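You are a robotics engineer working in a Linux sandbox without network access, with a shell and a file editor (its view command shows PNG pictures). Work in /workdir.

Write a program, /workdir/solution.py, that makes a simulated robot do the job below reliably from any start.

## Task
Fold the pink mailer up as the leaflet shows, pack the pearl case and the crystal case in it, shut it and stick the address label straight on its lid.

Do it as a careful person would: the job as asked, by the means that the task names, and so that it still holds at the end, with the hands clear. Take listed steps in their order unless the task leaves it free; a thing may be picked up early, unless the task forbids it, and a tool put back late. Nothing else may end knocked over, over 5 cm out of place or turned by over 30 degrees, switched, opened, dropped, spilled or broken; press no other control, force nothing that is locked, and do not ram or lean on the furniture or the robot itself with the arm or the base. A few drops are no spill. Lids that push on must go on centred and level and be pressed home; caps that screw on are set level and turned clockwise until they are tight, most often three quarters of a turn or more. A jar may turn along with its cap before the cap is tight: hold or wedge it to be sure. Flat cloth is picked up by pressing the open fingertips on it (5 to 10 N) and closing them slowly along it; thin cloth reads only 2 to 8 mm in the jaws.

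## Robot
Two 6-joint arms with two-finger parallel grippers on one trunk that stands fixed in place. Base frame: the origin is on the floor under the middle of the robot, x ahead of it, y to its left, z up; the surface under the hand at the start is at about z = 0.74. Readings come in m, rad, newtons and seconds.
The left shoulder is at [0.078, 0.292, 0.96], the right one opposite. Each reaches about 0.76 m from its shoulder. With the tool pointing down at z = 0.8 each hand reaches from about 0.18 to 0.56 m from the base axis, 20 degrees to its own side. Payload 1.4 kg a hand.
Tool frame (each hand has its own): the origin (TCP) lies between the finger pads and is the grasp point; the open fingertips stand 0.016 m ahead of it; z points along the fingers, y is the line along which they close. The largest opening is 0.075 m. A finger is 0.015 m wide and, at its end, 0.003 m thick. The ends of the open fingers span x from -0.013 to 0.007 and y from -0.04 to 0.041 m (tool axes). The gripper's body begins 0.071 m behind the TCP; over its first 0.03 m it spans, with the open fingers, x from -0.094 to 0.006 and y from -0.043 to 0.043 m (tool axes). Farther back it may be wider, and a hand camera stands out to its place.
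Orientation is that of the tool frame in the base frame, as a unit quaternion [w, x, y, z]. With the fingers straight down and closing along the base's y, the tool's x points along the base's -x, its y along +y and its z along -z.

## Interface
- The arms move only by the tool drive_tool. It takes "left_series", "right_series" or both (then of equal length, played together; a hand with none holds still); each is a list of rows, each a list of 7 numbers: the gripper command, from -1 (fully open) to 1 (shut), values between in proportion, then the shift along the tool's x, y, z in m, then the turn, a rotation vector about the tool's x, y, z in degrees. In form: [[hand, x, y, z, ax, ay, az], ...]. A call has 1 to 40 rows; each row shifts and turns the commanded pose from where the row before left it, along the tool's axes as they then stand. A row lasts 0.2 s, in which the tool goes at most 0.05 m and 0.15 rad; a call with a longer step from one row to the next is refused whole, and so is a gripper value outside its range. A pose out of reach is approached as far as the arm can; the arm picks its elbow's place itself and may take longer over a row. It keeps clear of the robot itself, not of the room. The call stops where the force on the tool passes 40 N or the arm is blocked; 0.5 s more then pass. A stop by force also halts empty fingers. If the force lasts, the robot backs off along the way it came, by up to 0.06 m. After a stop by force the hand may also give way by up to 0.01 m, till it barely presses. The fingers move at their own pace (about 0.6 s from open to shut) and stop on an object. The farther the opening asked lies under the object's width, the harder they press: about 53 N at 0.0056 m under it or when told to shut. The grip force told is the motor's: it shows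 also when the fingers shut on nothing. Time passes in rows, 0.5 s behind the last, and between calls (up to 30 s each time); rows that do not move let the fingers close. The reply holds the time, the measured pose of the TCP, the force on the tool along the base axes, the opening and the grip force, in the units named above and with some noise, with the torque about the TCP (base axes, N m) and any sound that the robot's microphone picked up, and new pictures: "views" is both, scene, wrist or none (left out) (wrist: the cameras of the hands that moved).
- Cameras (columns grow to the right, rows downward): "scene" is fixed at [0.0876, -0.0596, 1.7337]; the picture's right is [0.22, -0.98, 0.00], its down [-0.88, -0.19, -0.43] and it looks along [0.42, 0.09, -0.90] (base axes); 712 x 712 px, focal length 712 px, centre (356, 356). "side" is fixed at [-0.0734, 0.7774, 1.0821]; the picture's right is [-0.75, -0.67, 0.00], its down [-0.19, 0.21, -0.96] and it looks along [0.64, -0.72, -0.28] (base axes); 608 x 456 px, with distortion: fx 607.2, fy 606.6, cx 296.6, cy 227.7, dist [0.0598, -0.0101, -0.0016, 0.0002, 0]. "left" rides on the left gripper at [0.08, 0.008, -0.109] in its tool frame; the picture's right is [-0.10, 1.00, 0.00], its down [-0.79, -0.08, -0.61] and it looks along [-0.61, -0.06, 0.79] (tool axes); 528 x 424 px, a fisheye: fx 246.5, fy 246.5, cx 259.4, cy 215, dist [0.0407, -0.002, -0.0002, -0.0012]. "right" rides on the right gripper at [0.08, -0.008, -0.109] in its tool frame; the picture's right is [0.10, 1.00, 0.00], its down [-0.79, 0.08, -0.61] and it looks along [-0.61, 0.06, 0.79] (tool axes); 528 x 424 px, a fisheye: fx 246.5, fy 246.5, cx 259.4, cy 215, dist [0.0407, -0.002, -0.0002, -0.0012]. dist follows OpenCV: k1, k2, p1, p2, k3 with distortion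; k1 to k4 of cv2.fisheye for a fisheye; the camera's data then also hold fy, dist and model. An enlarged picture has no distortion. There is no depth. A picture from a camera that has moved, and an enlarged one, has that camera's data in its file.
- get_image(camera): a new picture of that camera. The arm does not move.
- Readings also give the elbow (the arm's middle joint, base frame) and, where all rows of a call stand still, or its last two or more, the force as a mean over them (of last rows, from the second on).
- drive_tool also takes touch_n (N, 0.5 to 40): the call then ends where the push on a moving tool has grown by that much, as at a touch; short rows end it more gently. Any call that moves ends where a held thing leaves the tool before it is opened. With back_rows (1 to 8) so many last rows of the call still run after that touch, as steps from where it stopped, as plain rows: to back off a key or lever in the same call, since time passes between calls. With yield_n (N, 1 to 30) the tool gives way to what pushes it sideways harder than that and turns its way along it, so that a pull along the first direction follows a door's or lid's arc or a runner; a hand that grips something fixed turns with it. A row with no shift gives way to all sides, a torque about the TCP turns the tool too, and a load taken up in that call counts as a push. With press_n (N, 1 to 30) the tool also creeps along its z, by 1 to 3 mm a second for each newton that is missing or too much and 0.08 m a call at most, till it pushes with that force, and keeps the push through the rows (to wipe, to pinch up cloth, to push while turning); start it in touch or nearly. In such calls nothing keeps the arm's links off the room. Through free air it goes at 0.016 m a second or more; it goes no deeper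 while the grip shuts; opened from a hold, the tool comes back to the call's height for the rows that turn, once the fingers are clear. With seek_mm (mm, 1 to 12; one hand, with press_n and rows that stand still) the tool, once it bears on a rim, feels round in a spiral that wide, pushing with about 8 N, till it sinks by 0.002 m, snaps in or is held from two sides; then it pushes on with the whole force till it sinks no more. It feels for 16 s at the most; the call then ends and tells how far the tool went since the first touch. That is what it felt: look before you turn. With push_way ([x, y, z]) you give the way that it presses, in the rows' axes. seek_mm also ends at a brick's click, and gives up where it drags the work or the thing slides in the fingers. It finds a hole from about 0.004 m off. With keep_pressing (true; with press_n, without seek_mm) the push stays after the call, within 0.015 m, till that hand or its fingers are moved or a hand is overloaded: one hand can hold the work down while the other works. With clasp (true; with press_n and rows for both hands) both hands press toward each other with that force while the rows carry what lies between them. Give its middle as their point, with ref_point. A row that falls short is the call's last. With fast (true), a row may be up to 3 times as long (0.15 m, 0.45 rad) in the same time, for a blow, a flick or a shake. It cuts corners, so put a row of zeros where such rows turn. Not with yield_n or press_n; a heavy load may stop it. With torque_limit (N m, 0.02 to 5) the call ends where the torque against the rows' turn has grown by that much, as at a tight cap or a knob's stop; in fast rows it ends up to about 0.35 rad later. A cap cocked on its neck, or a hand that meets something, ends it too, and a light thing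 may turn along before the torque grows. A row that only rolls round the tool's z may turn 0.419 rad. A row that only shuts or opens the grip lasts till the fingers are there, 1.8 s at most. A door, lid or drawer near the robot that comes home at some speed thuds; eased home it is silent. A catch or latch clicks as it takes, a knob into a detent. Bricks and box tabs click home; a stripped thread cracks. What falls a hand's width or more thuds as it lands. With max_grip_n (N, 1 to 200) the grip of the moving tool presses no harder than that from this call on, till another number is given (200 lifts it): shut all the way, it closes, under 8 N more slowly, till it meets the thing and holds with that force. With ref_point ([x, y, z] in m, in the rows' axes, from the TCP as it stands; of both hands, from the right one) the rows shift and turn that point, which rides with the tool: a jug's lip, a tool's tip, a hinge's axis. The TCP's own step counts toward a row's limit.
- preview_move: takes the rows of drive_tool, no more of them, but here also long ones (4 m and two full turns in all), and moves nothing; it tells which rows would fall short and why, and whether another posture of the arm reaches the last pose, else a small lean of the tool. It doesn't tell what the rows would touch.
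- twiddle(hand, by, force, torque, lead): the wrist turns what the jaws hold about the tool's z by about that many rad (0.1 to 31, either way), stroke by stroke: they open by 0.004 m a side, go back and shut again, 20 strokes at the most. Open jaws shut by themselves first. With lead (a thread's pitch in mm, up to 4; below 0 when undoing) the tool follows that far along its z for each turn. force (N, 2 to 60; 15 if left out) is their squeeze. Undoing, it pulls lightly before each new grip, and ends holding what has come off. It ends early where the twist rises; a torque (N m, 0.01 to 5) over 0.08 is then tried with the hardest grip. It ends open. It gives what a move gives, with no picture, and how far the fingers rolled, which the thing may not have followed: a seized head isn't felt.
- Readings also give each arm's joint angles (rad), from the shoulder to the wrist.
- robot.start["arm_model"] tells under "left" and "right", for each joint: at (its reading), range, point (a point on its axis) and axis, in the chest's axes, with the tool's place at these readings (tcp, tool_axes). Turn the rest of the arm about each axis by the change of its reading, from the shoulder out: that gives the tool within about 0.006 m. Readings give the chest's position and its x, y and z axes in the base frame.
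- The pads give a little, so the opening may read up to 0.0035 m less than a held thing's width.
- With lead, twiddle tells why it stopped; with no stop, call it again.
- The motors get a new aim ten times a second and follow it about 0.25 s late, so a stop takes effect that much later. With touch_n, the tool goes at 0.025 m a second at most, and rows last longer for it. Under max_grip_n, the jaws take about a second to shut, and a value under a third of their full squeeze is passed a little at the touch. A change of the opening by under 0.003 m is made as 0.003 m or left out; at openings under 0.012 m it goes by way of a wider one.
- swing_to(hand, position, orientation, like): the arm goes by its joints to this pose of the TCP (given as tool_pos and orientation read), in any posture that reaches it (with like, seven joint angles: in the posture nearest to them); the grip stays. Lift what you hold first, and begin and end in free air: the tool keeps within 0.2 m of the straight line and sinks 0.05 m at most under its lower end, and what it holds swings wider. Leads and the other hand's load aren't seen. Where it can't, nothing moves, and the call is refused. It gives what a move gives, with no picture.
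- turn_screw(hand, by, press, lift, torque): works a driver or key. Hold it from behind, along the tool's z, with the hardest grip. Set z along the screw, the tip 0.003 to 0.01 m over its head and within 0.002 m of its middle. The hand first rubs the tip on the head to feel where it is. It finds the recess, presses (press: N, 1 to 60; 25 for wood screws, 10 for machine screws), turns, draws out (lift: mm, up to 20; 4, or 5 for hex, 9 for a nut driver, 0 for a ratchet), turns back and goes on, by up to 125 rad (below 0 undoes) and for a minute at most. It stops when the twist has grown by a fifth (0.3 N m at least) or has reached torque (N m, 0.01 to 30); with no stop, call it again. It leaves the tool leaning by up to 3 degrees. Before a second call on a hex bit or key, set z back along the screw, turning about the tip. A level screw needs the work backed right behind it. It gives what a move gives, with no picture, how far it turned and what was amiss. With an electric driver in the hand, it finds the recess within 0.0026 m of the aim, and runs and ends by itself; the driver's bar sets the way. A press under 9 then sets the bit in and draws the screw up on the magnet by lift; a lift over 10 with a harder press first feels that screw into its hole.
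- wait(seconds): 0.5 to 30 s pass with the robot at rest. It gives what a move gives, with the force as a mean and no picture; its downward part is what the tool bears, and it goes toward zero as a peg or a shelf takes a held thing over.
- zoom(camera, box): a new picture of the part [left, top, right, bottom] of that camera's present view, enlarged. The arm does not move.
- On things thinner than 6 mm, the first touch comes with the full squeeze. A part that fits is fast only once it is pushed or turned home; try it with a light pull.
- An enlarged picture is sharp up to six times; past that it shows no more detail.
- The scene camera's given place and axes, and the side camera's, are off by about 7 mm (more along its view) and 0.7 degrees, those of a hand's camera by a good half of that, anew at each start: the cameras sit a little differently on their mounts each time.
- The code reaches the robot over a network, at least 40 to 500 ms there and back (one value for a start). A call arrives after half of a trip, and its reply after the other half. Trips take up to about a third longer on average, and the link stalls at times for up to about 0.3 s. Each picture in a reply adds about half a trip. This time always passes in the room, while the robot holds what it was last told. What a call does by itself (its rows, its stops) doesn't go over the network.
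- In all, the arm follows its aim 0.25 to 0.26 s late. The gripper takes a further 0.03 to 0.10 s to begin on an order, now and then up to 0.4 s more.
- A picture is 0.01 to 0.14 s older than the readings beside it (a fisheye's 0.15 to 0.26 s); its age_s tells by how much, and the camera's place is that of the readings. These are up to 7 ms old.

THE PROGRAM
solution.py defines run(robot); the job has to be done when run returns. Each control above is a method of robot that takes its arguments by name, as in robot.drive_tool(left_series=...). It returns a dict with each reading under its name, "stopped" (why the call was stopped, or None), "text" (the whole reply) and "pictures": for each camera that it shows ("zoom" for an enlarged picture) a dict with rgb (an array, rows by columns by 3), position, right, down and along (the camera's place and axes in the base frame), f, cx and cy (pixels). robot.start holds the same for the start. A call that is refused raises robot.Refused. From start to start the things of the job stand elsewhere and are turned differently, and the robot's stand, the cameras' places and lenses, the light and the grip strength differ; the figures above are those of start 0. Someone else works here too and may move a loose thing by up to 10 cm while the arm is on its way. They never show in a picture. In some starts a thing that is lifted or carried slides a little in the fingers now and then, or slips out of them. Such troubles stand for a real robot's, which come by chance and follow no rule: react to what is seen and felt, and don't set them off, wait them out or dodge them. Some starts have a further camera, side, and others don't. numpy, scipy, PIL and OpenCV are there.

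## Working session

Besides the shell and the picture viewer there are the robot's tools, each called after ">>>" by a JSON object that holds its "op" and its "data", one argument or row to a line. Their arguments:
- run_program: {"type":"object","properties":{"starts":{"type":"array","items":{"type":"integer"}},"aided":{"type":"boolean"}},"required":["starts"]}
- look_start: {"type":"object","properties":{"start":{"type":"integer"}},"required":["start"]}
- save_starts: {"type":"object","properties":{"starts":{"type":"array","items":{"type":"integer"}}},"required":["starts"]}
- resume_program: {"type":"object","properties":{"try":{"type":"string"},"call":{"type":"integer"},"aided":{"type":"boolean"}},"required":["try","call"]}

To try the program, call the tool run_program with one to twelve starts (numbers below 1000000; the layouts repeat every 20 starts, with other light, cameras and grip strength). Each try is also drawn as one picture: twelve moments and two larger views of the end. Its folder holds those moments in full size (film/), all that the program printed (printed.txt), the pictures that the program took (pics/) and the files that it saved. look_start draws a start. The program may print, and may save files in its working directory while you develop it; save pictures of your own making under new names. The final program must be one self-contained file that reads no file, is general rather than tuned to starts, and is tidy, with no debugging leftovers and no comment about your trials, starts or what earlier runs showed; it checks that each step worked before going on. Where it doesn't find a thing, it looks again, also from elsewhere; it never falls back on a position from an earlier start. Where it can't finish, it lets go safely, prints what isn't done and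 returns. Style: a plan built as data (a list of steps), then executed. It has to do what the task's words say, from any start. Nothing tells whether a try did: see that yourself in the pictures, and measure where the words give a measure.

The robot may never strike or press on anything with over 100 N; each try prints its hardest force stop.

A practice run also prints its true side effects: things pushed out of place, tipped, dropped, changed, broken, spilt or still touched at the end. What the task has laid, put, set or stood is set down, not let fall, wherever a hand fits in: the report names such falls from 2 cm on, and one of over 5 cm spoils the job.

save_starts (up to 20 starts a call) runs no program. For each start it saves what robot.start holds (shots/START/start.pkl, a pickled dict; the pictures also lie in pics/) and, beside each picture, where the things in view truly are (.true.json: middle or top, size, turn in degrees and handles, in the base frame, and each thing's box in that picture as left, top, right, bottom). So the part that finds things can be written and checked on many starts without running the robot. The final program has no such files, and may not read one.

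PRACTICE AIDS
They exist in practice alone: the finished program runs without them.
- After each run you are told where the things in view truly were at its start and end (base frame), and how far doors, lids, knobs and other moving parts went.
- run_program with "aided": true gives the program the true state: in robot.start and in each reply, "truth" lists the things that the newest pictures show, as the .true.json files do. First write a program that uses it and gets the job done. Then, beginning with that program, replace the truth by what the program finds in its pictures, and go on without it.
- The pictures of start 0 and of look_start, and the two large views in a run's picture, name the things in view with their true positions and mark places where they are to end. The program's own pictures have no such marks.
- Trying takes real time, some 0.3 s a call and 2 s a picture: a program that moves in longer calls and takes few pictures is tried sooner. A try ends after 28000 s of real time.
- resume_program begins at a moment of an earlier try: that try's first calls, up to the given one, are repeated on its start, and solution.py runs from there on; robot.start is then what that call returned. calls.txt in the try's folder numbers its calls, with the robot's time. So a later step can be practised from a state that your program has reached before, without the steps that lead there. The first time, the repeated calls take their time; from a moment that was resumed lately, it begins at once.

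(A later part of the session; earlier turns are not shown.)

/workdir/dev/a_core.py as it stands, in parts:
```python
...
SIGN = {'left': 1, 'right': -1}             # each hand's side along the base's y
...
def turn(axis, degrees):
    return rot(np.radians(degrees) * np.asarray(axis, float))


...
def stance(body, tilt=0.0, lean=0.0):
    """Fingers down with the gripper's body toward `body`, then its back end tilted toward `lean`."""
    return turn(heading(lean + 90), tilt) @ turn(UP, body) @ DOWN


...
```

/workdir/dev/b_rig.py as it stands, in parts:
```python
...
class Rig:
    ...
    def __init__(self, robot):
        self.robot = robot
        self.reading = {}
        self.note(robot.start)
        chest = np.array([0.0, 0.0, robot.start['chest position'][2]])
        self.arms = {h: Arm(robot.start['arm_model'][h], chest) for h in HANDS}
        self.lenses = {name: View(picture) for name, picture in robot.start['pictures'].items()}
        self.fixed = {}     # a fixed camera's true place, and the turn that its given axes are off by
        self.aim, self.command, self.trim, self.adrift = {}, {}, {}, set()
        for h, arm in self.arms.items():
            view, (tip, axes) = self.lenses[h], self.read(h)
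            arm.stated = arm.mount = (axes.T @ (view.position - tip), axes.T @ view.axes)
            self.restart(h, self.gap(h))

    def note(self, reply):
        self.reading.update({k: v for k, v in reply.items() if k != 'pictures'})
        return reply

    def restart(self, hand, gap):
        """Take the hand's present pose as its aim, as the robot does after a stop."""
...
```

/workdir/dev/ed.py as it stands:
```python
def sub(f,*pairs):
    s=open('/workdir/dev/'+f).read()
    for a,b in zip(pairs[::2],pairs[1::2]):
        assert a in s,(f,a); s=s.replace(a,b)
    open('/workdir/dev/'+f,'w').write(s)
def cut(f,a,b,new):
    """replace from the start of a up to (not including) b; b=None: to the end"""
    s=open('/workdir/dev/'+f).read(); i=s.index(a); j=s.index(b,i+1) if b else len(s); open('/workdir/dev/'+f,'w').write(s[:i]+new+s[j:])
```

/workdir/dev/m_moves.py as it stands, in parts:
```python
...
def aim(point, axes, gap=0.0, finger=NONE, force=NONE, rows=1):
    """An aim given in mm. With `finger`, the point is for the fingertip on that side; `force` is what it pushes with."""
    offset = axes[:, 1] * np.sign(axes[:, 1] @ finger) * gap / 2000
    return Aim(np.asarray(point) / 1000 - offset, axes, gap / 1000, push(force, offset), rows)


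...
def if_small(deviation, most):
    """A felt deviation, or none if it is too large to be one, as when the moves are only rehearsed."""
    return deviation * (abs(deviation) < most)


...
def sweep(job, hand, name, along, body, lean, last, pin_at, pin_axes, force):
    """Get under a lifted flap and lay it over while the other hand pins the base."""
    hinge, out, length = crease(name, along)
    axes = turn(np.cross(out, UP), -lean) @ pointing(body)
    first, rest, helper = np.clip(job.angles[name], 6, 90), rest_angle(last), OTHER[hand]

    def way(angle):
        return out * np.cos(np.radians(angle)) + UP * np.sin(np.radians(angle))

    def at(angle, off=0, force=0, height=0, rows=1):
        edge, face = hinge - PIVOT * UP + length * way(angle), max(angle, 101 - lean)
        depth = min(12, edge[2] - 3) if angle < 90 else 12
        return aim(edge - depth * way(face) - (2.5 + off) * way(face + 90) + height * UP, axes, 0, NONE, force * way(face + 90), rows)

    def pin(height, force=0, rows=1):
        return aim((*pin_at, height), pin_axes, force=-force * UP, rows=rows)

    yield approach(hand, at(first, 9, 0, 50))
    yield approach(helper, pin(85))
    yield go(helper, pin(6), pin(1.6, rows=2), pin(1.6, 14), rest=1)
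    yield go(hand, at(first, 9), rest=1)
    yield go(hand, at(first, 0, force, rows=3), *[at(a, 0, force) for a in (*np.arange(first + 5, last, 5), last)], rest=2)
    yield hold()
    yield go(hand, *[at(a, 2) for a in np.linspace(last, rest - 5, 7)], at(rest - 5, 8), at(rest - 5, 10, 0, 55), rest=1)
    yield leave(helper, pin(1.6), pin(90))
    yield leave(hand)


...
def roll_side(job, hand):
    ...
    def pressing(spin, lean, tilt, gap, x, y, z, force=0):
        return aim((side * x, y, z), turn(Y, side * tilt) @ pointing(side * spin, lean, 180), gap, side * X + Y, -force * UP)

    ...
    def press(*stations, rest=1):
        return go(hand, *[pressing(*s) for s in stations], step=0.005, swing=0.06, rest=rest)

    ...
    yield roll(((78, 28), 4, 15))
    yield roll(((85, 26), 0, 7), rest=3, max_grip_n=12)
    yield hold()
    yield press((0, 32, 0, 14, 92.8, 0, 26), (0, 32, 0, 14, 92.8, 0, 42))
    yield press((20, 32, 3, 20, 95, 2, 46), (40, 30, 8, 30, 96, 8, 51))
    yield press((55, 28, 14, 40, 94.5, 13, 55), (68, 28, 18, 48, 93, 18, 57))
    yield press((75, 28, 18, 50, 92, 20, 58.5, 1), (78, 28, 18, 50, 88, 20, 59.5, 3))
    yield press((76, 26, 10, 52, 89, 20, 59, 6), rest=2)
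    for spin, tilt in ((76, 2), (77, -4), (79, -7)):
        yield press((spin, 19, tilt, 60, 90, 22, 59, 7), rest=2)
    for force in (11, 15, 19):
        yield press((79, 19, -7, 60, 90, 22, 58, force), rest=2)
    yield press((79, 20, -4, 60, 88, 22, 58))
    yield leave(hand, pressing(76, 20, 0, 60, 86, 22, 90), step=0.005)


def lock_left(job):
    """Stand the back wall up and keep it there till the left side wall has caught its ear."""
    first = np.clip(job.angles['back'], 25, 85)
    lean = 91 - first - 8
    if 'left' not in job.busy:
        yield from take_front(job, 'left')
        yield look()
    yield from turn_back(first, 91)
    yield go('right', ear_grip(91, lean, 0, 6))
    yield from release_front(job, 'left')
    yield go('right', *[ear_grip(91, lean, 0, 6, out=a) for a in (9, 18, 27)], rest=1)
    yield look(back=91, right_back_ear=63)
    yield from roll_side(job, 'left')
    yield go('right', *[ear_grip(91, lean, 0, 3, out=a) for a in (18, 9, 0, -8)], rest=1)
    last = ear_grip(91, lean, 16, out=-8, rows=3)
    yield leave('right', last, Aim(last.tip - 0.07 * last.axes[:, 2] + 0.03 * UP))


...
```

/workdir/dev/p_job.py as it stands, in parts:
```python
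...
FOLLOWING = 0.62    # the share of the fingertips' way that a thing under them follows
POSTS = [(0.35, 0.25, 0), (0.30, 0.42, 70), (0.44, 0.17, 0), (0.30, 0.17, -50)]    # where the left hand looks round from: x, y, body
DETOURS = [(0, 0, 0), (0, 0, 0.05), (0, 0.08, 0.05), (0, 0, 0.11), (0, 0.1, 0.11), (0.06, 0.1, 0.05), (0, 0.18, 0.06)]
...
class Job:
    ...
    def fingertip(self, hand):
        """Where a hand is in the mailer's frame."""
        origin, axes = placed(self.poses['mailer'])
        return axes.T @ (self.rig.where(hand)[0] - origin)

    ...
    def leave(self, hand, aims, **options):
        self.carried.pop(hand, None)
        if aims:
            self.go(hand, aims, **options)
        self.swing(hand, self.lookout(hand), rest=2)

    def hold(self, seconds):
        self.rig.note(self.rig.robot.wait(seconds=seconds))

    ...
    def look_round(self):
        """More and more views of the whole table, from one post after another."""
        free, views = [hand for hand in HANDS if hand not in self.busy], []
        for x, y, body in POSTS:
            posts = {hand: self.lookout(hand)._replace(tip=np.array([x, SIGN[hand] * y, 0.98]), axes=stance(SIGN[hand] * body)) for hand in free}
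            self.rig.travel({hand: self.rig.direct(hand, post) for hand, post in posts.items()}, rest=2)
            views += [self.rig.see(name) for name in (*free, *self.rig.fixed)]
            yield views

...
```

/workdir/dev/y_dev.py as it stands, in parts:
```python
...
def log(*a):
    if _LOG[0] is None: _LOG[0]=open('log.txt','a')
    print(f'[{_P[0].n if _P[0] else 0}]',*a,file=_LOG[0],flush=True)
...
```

```bash
cd /workdir/dev; cat > /tmp/e.py <<'E'
import sys; sys.path.insert(0,'/workdir/dev')
from ed import *
sub('p_job.py',"(0.44, 0.17, 0)","(0.42, 0.19, 0)","axes=stance(SIGN[hand] * body))","axes=stance(SIGN[hand] * body, 10, 180))")
sub('b_rig.py',"        self.reading = {}\n","        self.reading, self.clicks = {}, 0\n","        return reply\n\n    def restart","""        self.clicks += sum(line.count('click') for line in reply.get('text', '').splitlines() if line.startswith('heard'))
        return reply

    def restart""")
sub('m_moves.py',"        return aim((side * x, y, z), turn(Y, side * tilt)","        return aim((side * x + slid, y, z), turn(Y, side * tilt)",
"""    yield hold()
    yield press((0, 32, 0, 14""","""    yield hold()
    slid, clicks = if_small(1000 * job.fingertip(hand)[0] - side * 89, 9), job.rig.clicks
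    yield press((0, 32, 0, 14""")
cut('m_moves.py',"    for spin, tilt in ((76, 2), (77, -4), (79, -7)):","def lock_left",'''    yield press((76, 19, 2, 60, 90, 22, 59, 7), (77, 19, -4, 60, 90, 22, 59, 7, ), rest=2)
    for spin in np.arange(79, 88, 1.5):     # the near finger swings the inner wall out till its tabs find their slots
        yield press((spin, 19, -7, 60, 90, 22, 59, 7), rest=2)
        yield press((spin, 19, -7, 60, 90, 22, 58, 13), rest=2)
        yield press((spin, 19, -7, 60, 90, 22, 58, 18), rest=2)
        if job.rig.clicks >= clicks + 2:
            break
        yield press((spin, 19, -7, 60, 90, 22, 59, 7))
    yield press((79, 20, -4, 60, 88, 22, 58))
    yield leave(hand, pressing(76, 20, 0, 60, 86, 22, 90), step=0.005)


'''.replace(', ),','),'))
sub('dry',"G['Job'].locate=G['Job'].glance=","G['Job'].locate=lambda s,*a,**k:list(s.look_round()); G['Job'].glance=")
E
python3 /tmp/e.py; ./bld; ./dry 15 
```

```text
built 117145
15 2:34,2,-90r14 3:30,0,-90r14 5:32,0,-90r14 6:30,0,-90r14 7:32,0,-90r14 8:34,0,-90r14 9:38,0,-90r14 P431,-1,35,0r 21:39,0,-72r14 29s ok
```

>>> {"op": "run_program", "data": {
  "starts": [15,1],
  "aided": true
}}

```text
start 15: the program ran to its end; ended at 1392 s after 674 calls; force stops 0; side effects: none; picture: runs/064_start15/film.png
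truly, at the start (base frame, m): pink mailer middle [0.354, 0.019, 0.741], turned -81.0 degrees; pearl case middle [0.572, 0.284, 0.748], turned 77.0 degrees; pink mailer inside top [0.358, 0.019, 0.742], turned -81.0 degrees; crystal case middle [0.456, 0.288, 0.748], turned 117.0 degrees; address label middle [0.562, -0.215, 0.815], turned -54.0 degrees; pink mailer right front ear middle [0.294, -0.104, 0.741], turned to -0.0 degrees (shut 90.0, open 0.0); pink mailer right outer wall middle [0.372, -0.1, 0.741], turned to -0.0 degrees (shut 90.0, open 0.0); pink mailer right wall top middle [0.377, -0.129, 0.741], turned to 0.0 degrees (shut 90.0, open 0.0); pink mailer right inner wall middle [0.382, -0.158, 0.741], turned to 0.0 degrees (shut 90.0, open 0.0); pink mailer front wall middle [0.276, 0.006, 0.741], turned to 0.0 degrees (shut 90.0, open 0.0); pink mailer right back ear middle [0.448, -0.08, 0.741], turned to 0.0 degrees (shut 90.0, open 0.0); pink mailer back wall middle [0.433, 0.031, 0.741], turned to -0.0 degrees (shut 90.0, open 0.0); pink mailer left inner wall middle [0.327, 0.196, 0.741], turned to 0.0 degrees (shut 90.0, open 0.0); pink mailer left wall top middle [0.331, 0.166, 0.741], turned to 0.0 degrees (shut 90.0, open 0.0); pink mailer left outer wall middle [0.336, 0.137, 0.741], turned to -0.0 degrees (shut 90.0, open 0.0); pink mailer right lid wing middle [0.527, -0.058, 0.741], turned to 0.0 degrees (shut 90.0, open 0.0)
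truly, at the end (base frame, m): pink mailer middle [0.357, 0.001, 0.741], turned -91.0 degrees; pearl case middle [0.572, 0.284, 0.748], turned 77.0 degrees; pink mailer inside top [0.361, 0.001, 0.742], turned -91.0 degrees; crystal case middle [0.456, 0.288, 0.748], turned 117.0 degrees; address label middle [0.562, -0.215, 0.815], turned -54.0 degrees; pink mailer right lid wing middle [0.411, -0.102, 0.848], turned to 0.2 degrees (shut 90.0, open 0.0); pink mailer left lid wing middle [0.415, 0.102, 0.848], turned to -0.4 degrees (shut 90.0, open 0.0); pink mailer right wall top middle [0.355, -0.124, 0.787], turned to 47.1 degrees (shut 90.0, open 0.0); pink mailer right inner wall middle [0.355, -0.097, 0.795], turned to 70.6 degrees (shut 90.0, open 0.0); pink mailer left wall top middle [0.359, 0.09, 0.796], turned to 87.4 degrees (shut 90.0, open 0.0); pink mailer right outer wall middle [0.355, -0.108, 0.763], turned to 52.0 degrees (shut 90.0, open 0.0); pink mailer left outer wall middle [0.359, 0.093, 0.769], turned to 89.5 degrees (shut 90.0, open 0.0); pink mailer left front ear middle [0.328, 0.091, 0.768], turned to 89.4 degrees (shut 90.0, open 0.0); pink mailer left inner wall middle [0.359, 0.087, 0.769], turned to 91.8 degrees (shut 90.0, open 0.0); pink mailer right front ear middle [0.325, -0.088, 0.768], turned to 88.6 degrees (shut 90.0, open 0.0); pink mailer right back ear middle [0.386, -0.089, 0.768], turned to 88.8 degrees (shut 90.0, open 0.0)
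truly, parts that move: pink mailer right front ear turns from 90 (shut) to 0 (open) degrees: -0 at the start, -13.3 to 164.3 on the way, 88.6 at the end; pink mailer right outer wall turns from 90 (shut) to 0 (open) degrees: -0 at the start, -0.2 to 90.6 on the way, 52 at the end; pink mailer right wall top turns from 90 (shut) to 0 (open) degrees: 0 at the start, -1.3 to 84.4 on the way, 47.1 at the end; pink mailer right inner wall turns from 90 (shut) to 0 (open) degrees: 0 at the start, 0 to 132.8 on the way, 70.6 at the end; pink mailer front wall turns from 90 (shut) to 0 (open) degrees: 0 at the start, 0 to 142.5 on the way, 87.7 at the end; pink mailer right back ear turns from 90 (shut) to 0 (open) degrees: 0 at the start, 0 to 159.7 on the way, 88.8 at the end; pink mailer back wall turns from 90 (shut) to 0 (open) degrees: -0 at the start, -0.3 to 89.6 on the way, 88.4 at the end; pink mailer left inner wall turns from 90 (shut) to 0 (open) degrees: 0 at the start, 0 to 130.2 on the way, 91.8 at the end

start 1: the program ran to its end; ended at 1299 s after 672 calls; force stops 0; side effects: none; picture: runs/064_start1/film.png
truly, at the start (base frame, m): pink mailer middle [0.361, -0.129, 0.741], turned -109.0 degrees; pearl case middle [0.492, 0.115, 0.748], turned -180.0 degrees; pink mailer inside top [0.365, -0.13, 0.742], turned -109.0 degrees; crystal case middle [0.619, 0.053, 0.748], turned -18.0 degrees; address label middle [0.53, -0.431, 0.815], turned -93.0 degrees; pink mailer right outer wall middle [0.322, -0.242, 0.741], turned to -0.0 degrees (shut 90.0, open 0.0); pink mailer right wall top middle [0.312, -0.27, 0.741], turned to 0.0 degrees (shut 90.0, open 0.0); pink mailer right inner wall middle [0.302, -0.298, 0.741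], turned to 0.0 degrees (shut 90.0, open 0.0); pink mailer right front ear middle [0.25, -0.209, 0.741], turned to -0.0 degrees (shut 90.0, open 0.0); pink mailer right back ear middle [0.398, -0.26, 0.741], turned to 0.0 degrees (shut 90.0, open 0.0); pink mailer front wall middle [0.286, -0.103, 0.741], turned to 0.0 degrees (shut 90.0, open 0.0); pink mailer back wall middle [0.436, -0.155, 0.741], turned to -0.0 degrees (shut 90.0, open 0.0); pink mailer right lid wing middle [0.477, -0.278, 0.741], turned to 0.0 degrees (shut 90.0, open 0.0); pink mailer lid middle [0.51, -0.181, 0.741], turned to -0.0 degrees (shut 90.0, open 0.0); pink mailer left outer wall middle [0.4, -0.016, 0.741], turned to -0.0 degrees (shut 90.0, open 0.0); pink mailer left front ear middle [0.324, 0.002, 0.741], turned to -0.0 degrees (shut 90.0, open 0.0)
truly, at the end (base frame, m): pink mailer middle [0.245, -0.031, 0.741], turned -95.0 degrees; pearl case middle [0.563, 0.19, 0.748], turned -180.0 degrees; pink mailer inside top [0.249, -0.032, 0.742], turned -95.0 degrees; crystal case middle [0.609, 0.281, 0.748], turned -58.0 degrees; address label middle [0.53, -0.431, 0.815], turned -93.0 degrees; pink mailer right lid wing middle [0.283, -0.137, 0.848], turned to 0.1 degrees (shut 90.0, open 0.0); pink mailer tuck flap middle [0.284, -0.034, 0.921], turned to 0.4 degrees (shut 90.0, open 0.0); pink mailer left lid wing middle [0.299, 0.067, 0.847], turned to 1.2 degrees (shut 90.0, open 0.0); pink mailer right wall top middle [0.238, -0.121, 0.796], turned to 88.1 degrees (shut 90.0, open 0.0); pink mailer lid middle [0.291, -0.035, 0.846], turned to 4.9 degrees (shut 90.0, open 0.0); pink mailer right back ear middle [0.267, -0.123, 0.767], turned to 89.5 degrees (shut 90.0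, open 0.0); pink mailer left wall top middle [0.252, 0.058, 0.796], turned to 81.9 degrees (shut 90.0, open 0.0); pink mailer right outer wall middle [0.237, -0.123, 0.769], turned to 89.5 degrees (shut 90.0, open 0.0); pink mailer right inner wall middle [0.238, -0.117, 0.769], turned to 91.2 degrees (shut 90.0, open 0.0); pink mailer left back ear middle [0.281, 0.055, 0.767], turned to 89.5 degrees (shut 90.0, open 0.0); pink mailer left outer wall middle [0.252, 0.061, 0.769], turned to 89.5 degrees (shut 90.0, open 0.0)
truly, parts that move: pink mailer right outer wall turns from 90 (shut) to 0 (open) degrees: -0 at the start, -0.1 to 90.5 on the way, 89.5 at the end; pink mailer right wall top turns from 90 (shut) to 0 (open) degrees: 0 at the start, -1.5 to 89.7 on the way, 88.1 at the end; pink mailer right inner wall turns from 90 (shut) to 0 (open) degrees: 0 at the start, 0 to 137.1 on the way, 91.2 at the end; pink mailer right front ear turns from 90 (shut) to 0 (open) degrees: -0 at the start, -2.2 to 162.8 on the way, 89.5 at the end; pink mailer right back ear turns from 90 (shut) to 0 (open) degrees: 0 at the start, 0 to 156.1 on the way, 89.5 at the end; pink mailer front wall turns from 90 (shut) to 0 (open) degrees: 0 at the start, 0 to 136.7 on the way, 90.1 at the end; pink mailer back wall turns from 90 (shut) to 0 (open) degrees: -0 at the start, -0.6 to 91.1 on the way, 90.7 at the end; pink mailer right lid wing turns from 90 (shut) to 0 (open) degrees: 0 at the start, 0 to 0.2 on the way, 0.1 at the end
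```

```bash
cd /workdir/dev; for s in 15 1; do ./sm 064_start$s; done
```

```text
[0]  0 measure the arms against the mailer
[4] blank scene [0.3603 0.0012 -81.7587] 0.8408217506181626
[50]  1 look round | at cryst n12 e0,-5,-0.2 q0.96 | at label n12 e-3,-2,0.4 q0.95 | at pearl n12 e0,-6,-1.0 q0.98 | look 354,15,-81 d-0,0,-0 e0,-4,-0.5 q0.91 
[71]  2 loosen the left inner wall | room [0.354 0.015 -81.489] -> [0.33 0.02 -90.] r14 | drag mailer 4 of 4 [('left', ([0.29, 0.2 , 0.74])), ('right', ([0.43, -0.02, 0.74]))] | look 326,21,-91 d-4,1,-1 e-0,-3,-0.7 q0.91  | gL -0.7,0.9,1.1 q0.74 | look 326,17,-90 d1,-5,0 e0,-3,-0.4 q0.91 li=21
[98]  3 loosen the right inner wall | room [0.326 0.017 -90.429] -> [0.33 -0.02 -90.] r14 | drag mailer 6 of 6 [('left', ([0.29, 0.15, 0.74])), ('right', ([0.39, -0.07, 0.74]))] | look 330,-32,-91 d-0,-12,-1 e-0,-3,-0.5 q0.90  | gR -1.0,-0.8,0.5 q0.89 | look 331,-23,-91 d1,9,-1 e0,-2,-0.0 q0.91 ri=23
[126]  4 lift the left back ear | room [0.331 -0.023 -91.044] -> [0.3 0. -90.] r14 | drag mailer 6 of 6 [('left', ([0.35, 0.07, 0.74])), ('right', ([0.5 , -0.14, 0.74]))] | look 290,6,-90 d-10,6,0 e1,-2,-0.7 q0.91  | gL 0.2,0.8,0.3 q0.83 | look 289,-0,-90 d-1,-6,-0 e-0,-2,-0.1 q0.91 lbe=4 | TROUBLE the left back ear stands at 4 degrees | look 289,-0,-90 d0,0,0 e-0,-2,-0.1 q0.91  | gL 0.0,0.8,0.5 q0.81 | look 288,-5,-91 d-0,-5,-0 e0,-2,-0.5 q0.91 lbe=15
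[175]  5 fold the left back ear | room [0.288 -0.005 -90.544] -> [0.32 0. -90.] r14 | drag mailer 5 of 5 [('left', ([0.31, 0.13, 0.74])), ('right', ([0.4 , -0.1 , 0.74]))] | look 332,2,-90 d12,2,-0 e-1,-3,-0.0 q0.92  | gL -0.2,0.5,0.8 q0.78 | gR 0.5,-1.0,-0.0 q0.96 | look 332,2,-90 d-0,0,-0 e0,-3,-0.0 q0.90 lbe=99/95
[202]  6 lift the right back ear | room [0.332 0.002 -90.034] -> [0.29 0. -90.] r14 | drag mailer 6 of 6 [('left', ([0.35, 0.13, 0.74])), ('right', ([0.35, -0.11, 0.74]))] | look 282,-1,-91 d-8,-1,-1 e0,-3,-0.5 q0.91  | gR -0.1,-0.3,0.4 q0.89 | look 282,5,-90 d-1,5,0 e-0,-2,-0.2 q0.91 rbe=10
[230]  7 fold the right back ear | room [0.282 0.005 -90.195] -> [0.32 0. -90.] r14 | drag mailer 6 of 6 [('left', ([0.42, 0.11, 0.74])), ('right', ([0.25, -0.06, 0.74]))] | look 333,-1,-91 d13,-1,-1 e-1,-3,-0.7 q0.92  | gR -1.3,-0.2,0.3 q0.85 | gL -0.3,-0.2,1.3 q0.94 | look 333,-1,-91 d-0,0,0 e0,-3,-0.6 q0.92 lbe=99/95 rbe=93
[257]  8 lift the front wall | gL -0.2,-0.3,2.3 q0.82 | look 340,1,-92 d7,2,-1 e-1,-3,-0.5 q0.92 f=5 lbe=99/95 | TROUBLE the front stands at 5 degrees | look 340,1,-92 d-0,-0,-0 e-1,-3,-0.5 q0.92 lbe=99/95 | gL -0.2,-0.5,2.4 q0.82 | look 355,3,-92 d14,1,-0 e-0,-3,0.2 q0.92 f=8 lbe=99/95
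[294]  9 raise the front wall | room [0.355 0.003 -91.816] -> [0.38 0. -90.] r14 | drag mailer 5 of 5 [('left', ([0.3 , 0.13, 0.74])), ('right', ([0.3 , -0.11, 0.74]))] | look 387,1,-89 d7,1,1 e-1,-3,-0.6 q0.92 lbe=99/95 | gL 0.4,-1.0,2.1 q0.86 | gR -1.0,-0.6,-0.3 q0.86 | look 389,2,-90 d2,1,-2 e-1,-3,-0.1 q0.89 f=12 lbe=100/95 | TROUBLE the front stands at 12 degrees | look 389,2,-90 d0,0,0 e-1,-3,-0.1 q0.91 lbe=99/95 | gL 0.3,-0.8,2.4 q0.87 | gR -1.5,-0.7,-0.4 q0.88 | look 390,3,-91 d1,1,-1 e-1,-3,-0.7 q0.86 f=86 lbe=99/95
[341]  10 fold the right front ear | gL -0.7,-0.9,0.5 q0.81 | gR -0.7,-2.4,-2.5 q0.76 | look 391,4,-90 d1,2,1 e-1,-3,-0.2 q0.85 lbe=99/95 rfe=99
[360]  11 fold the left front ear | gR 0.1,-2.9,-2.3 q0.92 | gL -1.1,-1.8,1.2 q0.85 | look 391,3,-91 d0,-2,-0 e-1,-3,-0.7 q0.86 lfe=96 lbe=99/95
[379]  12 lift the back wall | room [0.391 0.003 -90.665] -> [0.37 0. -90.] r14 | gL -1.0,-1.5,0.8 q0.88 | look 374,-1,-90 d4,-1,-0 e-1,-4,-0.1 q0.90 lbe=99/95 | gL -1.1,-2.0,0.4 q0.90 | look 372,-0,-90 d-2,0,0 e-1,-3,0.1 q0.90 lbe=99/95 | gR -1.6,0.8,0.6 q0.77 | look 372,-1,-90 d0,-0,-0 e-1,-3,-0.0 q0.92 b=30
[414]  13 lock the left side wall | room [0.372 -0.001 -90.037] -> [0.39 0. -96.] r9 | look 385,-1,-96 d-5,-1,0 e0,-4,0.1 q0.92  | gR -1.5,0.3,0.7 q0.80 | look 384,-2,-97 d-1,-1,-1 e-0,-4,0.2 q0.84 b=89 rfe=87/79 rbe=63 | gL -2.3,0.1,-0.1 q0.70 | !! ['heard: click, click'] | look 381,-2,-96 d-3,-0,1 e-1,-3,-0.1 q0.86 b=89 lfe=98/89 lo=89 lt=91/88 li=87/91 rfe=99 rbe=96
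[462]  14 lock the right side wall | gL -0.3,-0.3,-1.2 q0.74 | gR -0.4,-1.3,0.3 q0.73 | !! ['the right forearm leant on something, up to 6 N'] | !! ['the right forearm leant on something, up to 7 N'] | !! ['the right forearm leant on something, up to 6 N'] | !! ['the right forearm leant on something, up to 9 N'] | !! ['the right forearm leant on something, up to 6 N'] | !! ['the right forearm leant on something, up to 4 N'] | !! ['the right forearm leant on something, up to 7 N'] | !! ['the right forearm leant on something, up to 5 N'] | !! ['the right forearm leant on something, up to 4 N'] | !! ['the right forearm leant on something, up to 8 N'] | !! ['the right forearm leant on something,
[674] GIVEN UP


[0]  0 measure the arms against the mailer
[4] blank scene [0.3715 -0.1153 -109.3745] 0.8121966325136877
[46]  1 look round | at cryst n12 e7,-19,-3.6 q0.97 | at label n12 e-7,-12,-1.0 q0.90 | at pearl n12 e10,-15,-2.9 q0.96 | look 363,-139,-111 d0,0,0 e2,-10,-1.9 q0.89 
[67]  2 loosen the left inner wall | room [0.363 -0.139 -110.934] -> [0.31 -0.02 -108.] r14 | at pearl n4 e11,-14,0.0 q0.94 | stow pearl case [0.503 0.101 0.046] Grip(hand='left', body=0, lean=20, width=np.float64(42.0)) [0.575 0.175 0.] | gL -1.4,-0.6,-0.9 q0.76 | look 363,-139,-111 d-0,-0,-0 e2,-10,-1.9 q0.90  | room [0.363 -0.139 -110.942] -> [0.3 0.02 -90.] r14 | drag mailer 9 of 18 [('left', ([0.32, -0.12, 0.74])), ('right', ([0.31, -0.33, 0.74]))] | look 322,-49,-102 d-11,14,-1 e6,-8,-2.2 q0.91  | room [0.322 -0.049 -102.196] -> [0.3 0.02 -90.] r14 | drag mailer 9 of 9 [('left', ([0.3 , 0.01, 0.74])), ('right', ([0.3 , -0.24, 0.74]))] | look 300,22,-92 d-0,2,-2 e8,-8,-1.6 q0.91  | gL 0
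[154]  3 loosen the right inner wall | gR -0.2,-0.8,2.5 q0.88 | look 303,8,-91 d-0,7,-1 e8,-8,-1.4 q0.90 ri=16
[171]  4 lift the left back ear | gL 0.4,-1.1,0.2 q0.86 | look 303,8,-91 d0,-0,0 e8,-8,-2.3 q0.92 lbe=12
[186]  5 fold the left back ear | room [0.303 0.008 -91.308] -> [0.32 0. -90.] r14 | drag mailer 4 of 4 [('left', ([0.3 , 0.14, 0.74])), ('right', ([0.44, -0.06, 0.74]))] | look 330,-5,-89 d10,-5,1 e7,-9,-1.4 q0.92  | gL -0.1,-1.8,0.1 q0.83 | gR -0.5,-0.7,2.0 q0.96 | look 330,-5,-89 d-0,-0,0 e7,-9,-1.4 q0.92 lbe=92
[213]  6 lift the right back ear | room [0.33 -0.005 -89.383] -> [0.3 0. -90.] r14 | at cryst n4 e7,-19,-2.1 q0.92 | stow crystal case [0.626 0.034 159.924] Grip(hand='left', body=180, lean=35, width=np.float64(46.0)) [0.625 0.275 120.] | gL -2.2,-0.4,-1.4 q0.70 | look 330,-5,-89 d0,0,-0 e7,-9,-1.4 q0.93  | room [0.33 -0.005 -89.42] -> [0.3 0. -90.] r14 | drag mailer 5 of 5 [('left', ([0.35, 0.13, 0.74])), ('right', ([0.47, -0.09, 0.74]))] | look 285,2,-90 d-15,2,-0 e8,-8,-2.3 q0.91  | gR -0.1,-0.2,1.1 q0.89 | look 284,9,-90 d-1,7,1 e8,-8,-1.7 q0.91 rbe=6 | TROUBLE the right back ear stands at 6 degrees | look 284,9,-90 d0,0,0 e8,-8,-1.7 q0.91  | gR -0.6,-0.5,1.0 q0.89 | look 283,15,-89 d-0,
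[288]  7 fold the right back ear | room [0.283 0.015 -89.319] -> [0.32 0. -90.] r14 | drag mailer 6 of 6 [('left', ([0.42, 0.12, 0.74])), ('right', ([0.3 , -0.1 , 0.74]))] | look 340,-10,-89 d20,-10,1 e7,-9,-1.7 q0.92  | gR 0.2,-0.7,0.8 q0.84 | gL 1.4,-1.4,1.5 q0.95 | look 340,-10,-89 d0,-0,-0 e7,-9,-1.7 q0.93 rbe=90
[315]  8 lift the front wall | gL 2.3,-1.4,3.3 q0.84 | look 346,-8,-89 d7,2,-0 e7,-10,-1.9 q0.92 f=5 | TROUBLE the front stands at 5 degrees | look 346,-8,-89 d-0,-0,0 e7,-10,-1.9 q0.93  | gL 1.9,-0.6,3.2 q0.87 | look 351,-9,-89 d5,-1,-0 e7,-10,-2.2 q0.92 f=12
[351]  9 raise the front wall | room [0.351 -0.009 -89.18] -> [0.38 0. -90.] r14 | drag mailer 5 of 5 [('left', ([0.29, 0.12, 0.74])), ('right', ([0.3 , -0.12, 0.74]))] | look 397,3,-91 d17,3,-1 e7,-12,-1.7 q0.93  | gL 2.3,-1.3,3.8 q0.85 | gR -1.2,-1.2,0.9 q0.93 | look 397,3,-91 d0,0,-0 e7,-12,-1.7 q0.91 f=14 | TROUBLE the front stands at 14 degrees | look 397,3,-91 d-0,-0,-0 e7,-12,-1.7 q0.91  | gL 2.4,-1.9,3.7 q0.84 | gR -0.9,-0.9,0.5 q0.93 | look 398,4,-91 d1,1,-1 e8,-11,-1.4 q0.85 f=83
[398]  10 fold the right front ear | gL -0.1,-0.9,0.6 q0.81 | gR 1.3,-1.8,-0.1 q0.88 | look 400,4,-91 d2,0,0 e7,-12,-1.9 q0.88 rfe=98
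[417]  11 fold the left front ear | gR 0.1,-1.8,-0.3 q0.83 | gL -1.7,-4.2,1.9 q0.92 | look 400,4,-92 d0,-1,-1 e7,-11,-2.2 q0.89 lfe=96
[436]  12 lift the back wall | room [0.4 0.004 -92.19] -> [0.37 0. -90.] r14 | gL -1.2,-1.7,1.5 q0.87 | look 369,1,-90 d-1,1,-0 e8,-10,-2.2 q0.91  | gL -0.4,-1.9,2.1 q0.87 | look 368,1,-90 d-1,-0,-0 e8,-10,-1.5 q0.90  | gR -0.8,-1.3,0.2 q0.75 | look 368,1,-90 d1,0,0 e7,-10,-2.3 q0.87 b=31
[469]  13 lock the left side wall | room [0.368 0.001 -90.299] -> [0.4 -0.04 -90.] r14 | look 397,-40,-90 d-3,-0,-0 e6,-11,-1.4 q0.89  | gR -1.3,-0.8,-0.1 q0.80 | look 396,-40,-89 d-1,0,1 e5,-11,-2.3 q0.81 b=87 rfe=86/78 rbe=68/65 | gL -1.4,-2.7,-1.3 q0.71 | !! ['stopped in row 3 (left hand): the held thing left the tool; the commanded pose is now the measured one'] | !! ['heard: click, click'] | look 402,-37,-94 d6,3,-4 e6,-12,-1.8 q0.85 f=91 b=87 lfe=96/89 lo=89 lt=87/82 li=92/97 rfe=79 rbe=93
[520]  14 lock the right side wall | gL 0.5,-2.5,-1.6 q0.89 | gR 3.1,-1.4,1.2 q0.75 | !! ['heard: click, click'] | look 402,-39,-94 d-0,-2,-0 e6,-12,-2.1 q0.82 b=88 lfe=96/90 rfe=84/89 ro=89 rt=94/88 ri=83/91
[563]  15 pack the crystal case | at cryst n4 e14,-19,-1.0 q0.75 | pack crystal case [(0.014, Grip(hand='left', body=180, lean=35, width=np.float64(46.0)))] | gL 3.8,-2.8,-3.1 q0.82 | gL 1.8,-0.0,0.3 q0.07 | TROUBLE the mailer is not where it was | look 340,-217,-85 d-62,-179,9 e-1,-10,-2.4 q0.77 rfe=84/89 rbe=81/89 rt=94/88 ri=83/91 | room [0.34 -0.217 -85.37] -> [0.36 0. -90.] r14 | gL -0.9,1.7,1.6 q0.78 | look 361,-1,-90 d1,-1,-0 e7,-10,-2.3 q0.77 lfe=94/90 lbe=96/90 lt=87/82 li=92/97 rbe=83/90 rt=95/88 ri=81/91 | at cryst n4 e14,-19,-1.7 q0.75 | pack crystal case [(0.014, Grip(hand='left', body=180, lean=35, width=np.float64(46.0)))] | gL 4.0,-3.1,-3.2 q0.82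 | gL -6.8,0.7,-0.3 q0.06 | TR
[672] GIVEN UP
```

```bash
cd /workdir/dev; cat > sm <<'E'
#!/usr/bin/env python3
"""sm RUN.. [-from N]: very short log"""
import sys,glob,re
a=sys.argv[1:]; frm=0
if '-from' in a: frm=int(a[-1]); a=a[:-2]
for r in a:
  for d in sorted(glob.glob(f'/workdir/runs/{r}*')):
    out=[]; st=0; last=''; prev=None
    for l in open(d+'/log.txt'):
        m=re.match(r'\[(\d+)\] +(.*)',l.rstrip())
        if not m: continue
        n,t=m.groups(); o=None
        if t.startswith('=== step'): st=int(t.split()[2]); o=f'#{st}'; 
        elif t.startswith('drag'): o='d' if 'mailer' in t else 'F'
        elif t.startswith('stow'): o='S'+t[5]
        elif t.startswith('TROUBLE'): o=f'T[{n}:'+t[8:].replace('the ','').replace(' stands at','').replace(' degrees','')[:60]+']'
        elif t.startswith('!!'):
            if 'held thing left' in t and st in(12,13,14,17,18,19,20): continue
            o='click'*t.count('click') if 'heard: click' in t else f'![{n}:'+re.sub(r'[\[\]\']|stopped in |the |; commanded.*','',t[3:])[:60]+']'
            key=re.sub(r'\d','',o)
            if key==prev: continue
        elif t.startswith('look'):
            w=t.split(); q=float(w[4][1:]); dd=[abs(int(x)) for x in w[2][1:].split(',')]
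            if q<0.7 or max(dd[:2])>30: o=f'L[{n}:{w[2]} {w[4]}]'
        elif re.match('g[LR] ',t):
            w=t.split(); v=[abs(float(x)) for x in w[1].split(',')]
            if max(v)>4.5 or float(w[2][1:])<0.55: o=f'{w[0]}[{n}:{w[1]} {w[2]}]'
        elif t.startswith(('in ','Traceback','END','GIVEN','pinch','note')): o='{'+t[:230]+'}'
        elif t.startswith('at ') and float(t.split('q')[-1])<0.7: o='{'+t+'}'
        if o and st>=frm: out.append(o); prev=re.sub(r'\d','',o)
    s=' '.join(out); s=re.sub(r'(#\d+ (d )*)+(?=#)',lambda m:'d'*m[0].count('d')+' ' if 'd' in m[0] else '',s)
    print(d.split('/')[-1],s,f'[{n} calls]')
E
./sm 064; ./lg 064_start15 | grep -A24 "step 14" | cut -c1-190 | grep -v "!!"; ls ../runs/064_start15/film
```

```text
064_start1 #2 Sp d d T[133:left inner 0] d #6 Sc d T[267:right back ear 6] d #8 T[332:front 5] #9 d T[378:front 14] #13 clickclick #14 clickclick #15 gL[579:1.8,-0.0,0.3 q0.07] T[587:mailer is not where it was] L[592:d-62,-179,9 q0.77] gL[621:-6.8,0.7,-0.3 q0.06] T[627:mailer is not where it was] L[631:d-31,-160,9 q0.76] gL[659:-1.4,3.2,-0.6 q0.12] T[668:mailer is not where it was] L[672:d-105,-39,-6 q0.72] T[672:no hand can slide mailer] {GIVEN UP} [672 calls]
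064_start15 dd #4 d T[154:left back ear 4] ddd #8 T[273:front 5] #9 d T[321:front 12] #13 clickclick #14 ![482:right forearm leant on something, up to 6 N] T[514:right outer 53] ![540:right forearm leant on something, up to 5 N] T[570:right outer 52] ![597:right hand out of reach, approached as far as arm can: row 1] T[597:a hand was stopped: it fell short] ![598:right forearm leant on something, up to 5 N] T[674:right outer 52] {GIVEN UP} [674 calls]
[462] === step 14 lock the right side wall cpu 57
[464]   gL -0.3,-0.3,-1.2 q0.74
[465]     . l L -93,-3,54 e -2,-3,-3 F -1.3,-1.2,13.8 g0  | box -3,1,1 0 t0 b=89 f=88 lbe=90 lfe=90 li=91 lo=90 lt=88 rfe=98
[467]   gR -0.4,-1.3,0.3 q0.73
[468]     . r L -93,-3,54 e -2,-3,-3 F -0.6,-1.0,12.7 g0 | R 209,-0,6 e -1,-0,-1 F 1.1,-0.2,-0.5 g0  | box -3,1,1 0 t0 b=89 f=88 lbe=90 lfe=90 li=91 lo=90 lt=88 ri=23
[469]     . r L -93,-3,54 e -1,-3,-3 F -1.2,-0.0,12.1 g0 | R 93,0,59 e -1,0,0 F 1.2,-1.9,2.2 g53  | box -3,1,1 0 t0 f=88 lbe=90 lfe=90 li=91 lo=90 lt=88 rbe=95 rfe=98 ri=42 ro=91 rt=10
[470]     . r L -93,-3,54 e -1,-3,-3 F -1.6,-1.2,12.4 g0 | R 79,2,51 e -3,2,4 F 1.4,0.6,2.9 g44  | box -3,1,1 0 t0 lbe=90 lfe=90 li=91 lo=90 lt=88 rbe=95 rfe=98 ri=59 ro=91 rt=24
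[471]     . r L -93,-3,54 e -2,-3,-3 F -1.1,-2.3,13.5 g0 | R 78,4,32 e -1,4,2 F 1.5,0.3,0.7 g34  | box -3,1,1 0 t0 lbe=90 lfe=90 li=91 lo=90 lt=88 rbe=96 rfe=98 ri=110 ro=91 rt=21
[472]     . r L -93,-3,54 e -2,-3,-3 F -1.3,-1.7,12.7 g0 | R 83,3,28 e 1,3,1 F 0.8,-0.4,0.9 g22  | box -4,1,1 0 t0 lbe=90 lfe=90 li=91 lo=90 lt=88 rbe=90 rfe=90 ri=133 ro=90 rt=19
[473]     . r L -93,-3,54 e -2,-3,-3 F -2.0,-1.7,14.7 g0 | R 86,3,29 e 0,3,2 F 1.2,0.4,0.5 g13  | box -3,1,2 0 t1 lbe=90 lfe=90 li=91 lo=90 lt=88 rbe=90 rfe=90 ri=131 ro=90 rt=35
[474]     . r L -93,-3,54 e -2,-3,-3 F -0.5,-1.1,12.1 g0 | R 88,2,27 e -1,2,1 F 1.3,0.7,1.8 g9  | box -3,-0,1 0 t0 lbe=90 lfe=90 li=91 lo=90 lt=88 rbe=90 rfe=90 ri=128 ro=90 rt=46
[476]     . r L -94,-3,54 e -3,-3,-3 F -2.7,-1.8,14.8 g0 | R 85,0,40 e -0,0,-2 F -0.3,1.1,-1.7 g14  | box -4,-0,5 0 t2 lbe=90 lfe=90 li=91 lo=90 lt=88 rbe=90 rfe=90 ri=122 ro=90 rt=42
[477]     . r L -94,-3,54 e -2,-3,-4 F -1.4,-0.8,12.0 g0 | R 86,-2,47 e 2,-2,-1 F -0.0,-0.5,1.0 g30  | box -3,-0,3 0 t1 lbe=90 lfe=90 li=91 lo=90 lt=88 rbe=89 rfe=89 ri=117 ro=89 rt=37
[478]     . r L -93,-3,54 e -2,-3,-3 F -1.0,-0.7,12.0 g0 | R 81,-1,49 e 0,1,-0 F -0.4,-0.1,0.2 g49  | box -3,1,1 0 t0 lbe=90 lfe=90 li=91 lo=90 lt=88 rbe=90 rfe=90 ri=104 ro=90 rt=41
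[479]     . r L -93,-3,54 e -2,-3,-3 F -0.6,-1.8,11.9 g0 | R 81,-2,48 e 2,-1,-2 F 0.3,1.0,1.8 g49  | box -3,1,1 0 t0 lbe=90 lfe=90 li=91 lo=90 lt=88 rbe=90 rfe=90 ri=114 ro=90 rt=45
[480]     . r L -93,-3,54 e -2,-3,-3 F -0.7,-0.5,11.8 g0 | R 81,-3,47 e 1,-1,-3 F 2.4,0.5,6.2 g52  | box -3,1,1 0 t0 lbe=90 lfe=90 li=91 lo=90 lt=88 rbe=90 rfe=90 ri=113 ro=90 rt=49
[481]     . r L -93,-3,54 e -2,-3,-4 F -0.6,-1.4,12.2 g0 | R 82,-5,46 e -1,0,-3 F 0.4,-0.9,9.5 g60 apart 19 | box -3,1,1 0 t0 lbe=90 lfe=90 li=91 lo=90 lt=88 rbe=89 rfe=89 ri=110 ro=89 rt=60
[482]     . r L -94,-3,54 e -2,-3,-4 F -3.0,0.7,11.3 g0 | R 82,-5,45 e -3,0,-3 F 1.0,-0.7,6.9 g60 apart 11 | box -3,1,1 0 t0 lbe=89 lfe=89 li=91 lo=90 lt=88 rbe=90 rfe=90 ri=110 ro=90 rt=66
[483]     . r L -94,-3,54 e -2,-3,-4 F -3.3,-1.8,12.8 g0 | R 83,-6,43 e -2,-1,-5 F -1.6,-1.9,18.2 g60 apart 11 | box -3,1,1 0 t0 lbe=89 lfe=89 li=91 lo=90 lt=88 rbe=89 rfe=89 ri=103 ro=90 rt
[484]     . r L -94,-3,54 e -2,-3,-4 F -3.5,-0.8,11.6 g0 | R 84,-8,41 e -1,-2,-7 F -1.2,-2.8,23.4 g60 apart 11 | box -3,1,1 0 t0 lbe=89 lfe=89 li=91 lo=90 lt=88 rbe=89 rfe=89 ri=103 ro=90 rt
[485]     . r L -94,-3,54 e -2,-3,-4 F -3.4,0.7,9.8 g0 | R 82,-6,45 e -3,-1,-4 F 1.1,-0.1,5.1 g60 apart 11 | box -3,1,1 0 t0 lbe=89 lfe=89 li=91 lo=89 lt=88 rbe=89 rfe=89 ri=104 ro=90 rt=72
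00_0s.png
01_43s.png
02_85s.png
03_122s.png
04_197s.png
05_310s.png
06_481s.png
07_635s.png
08_790s.png
09_925s.png
10_1145s.png
11_1392s.png
```

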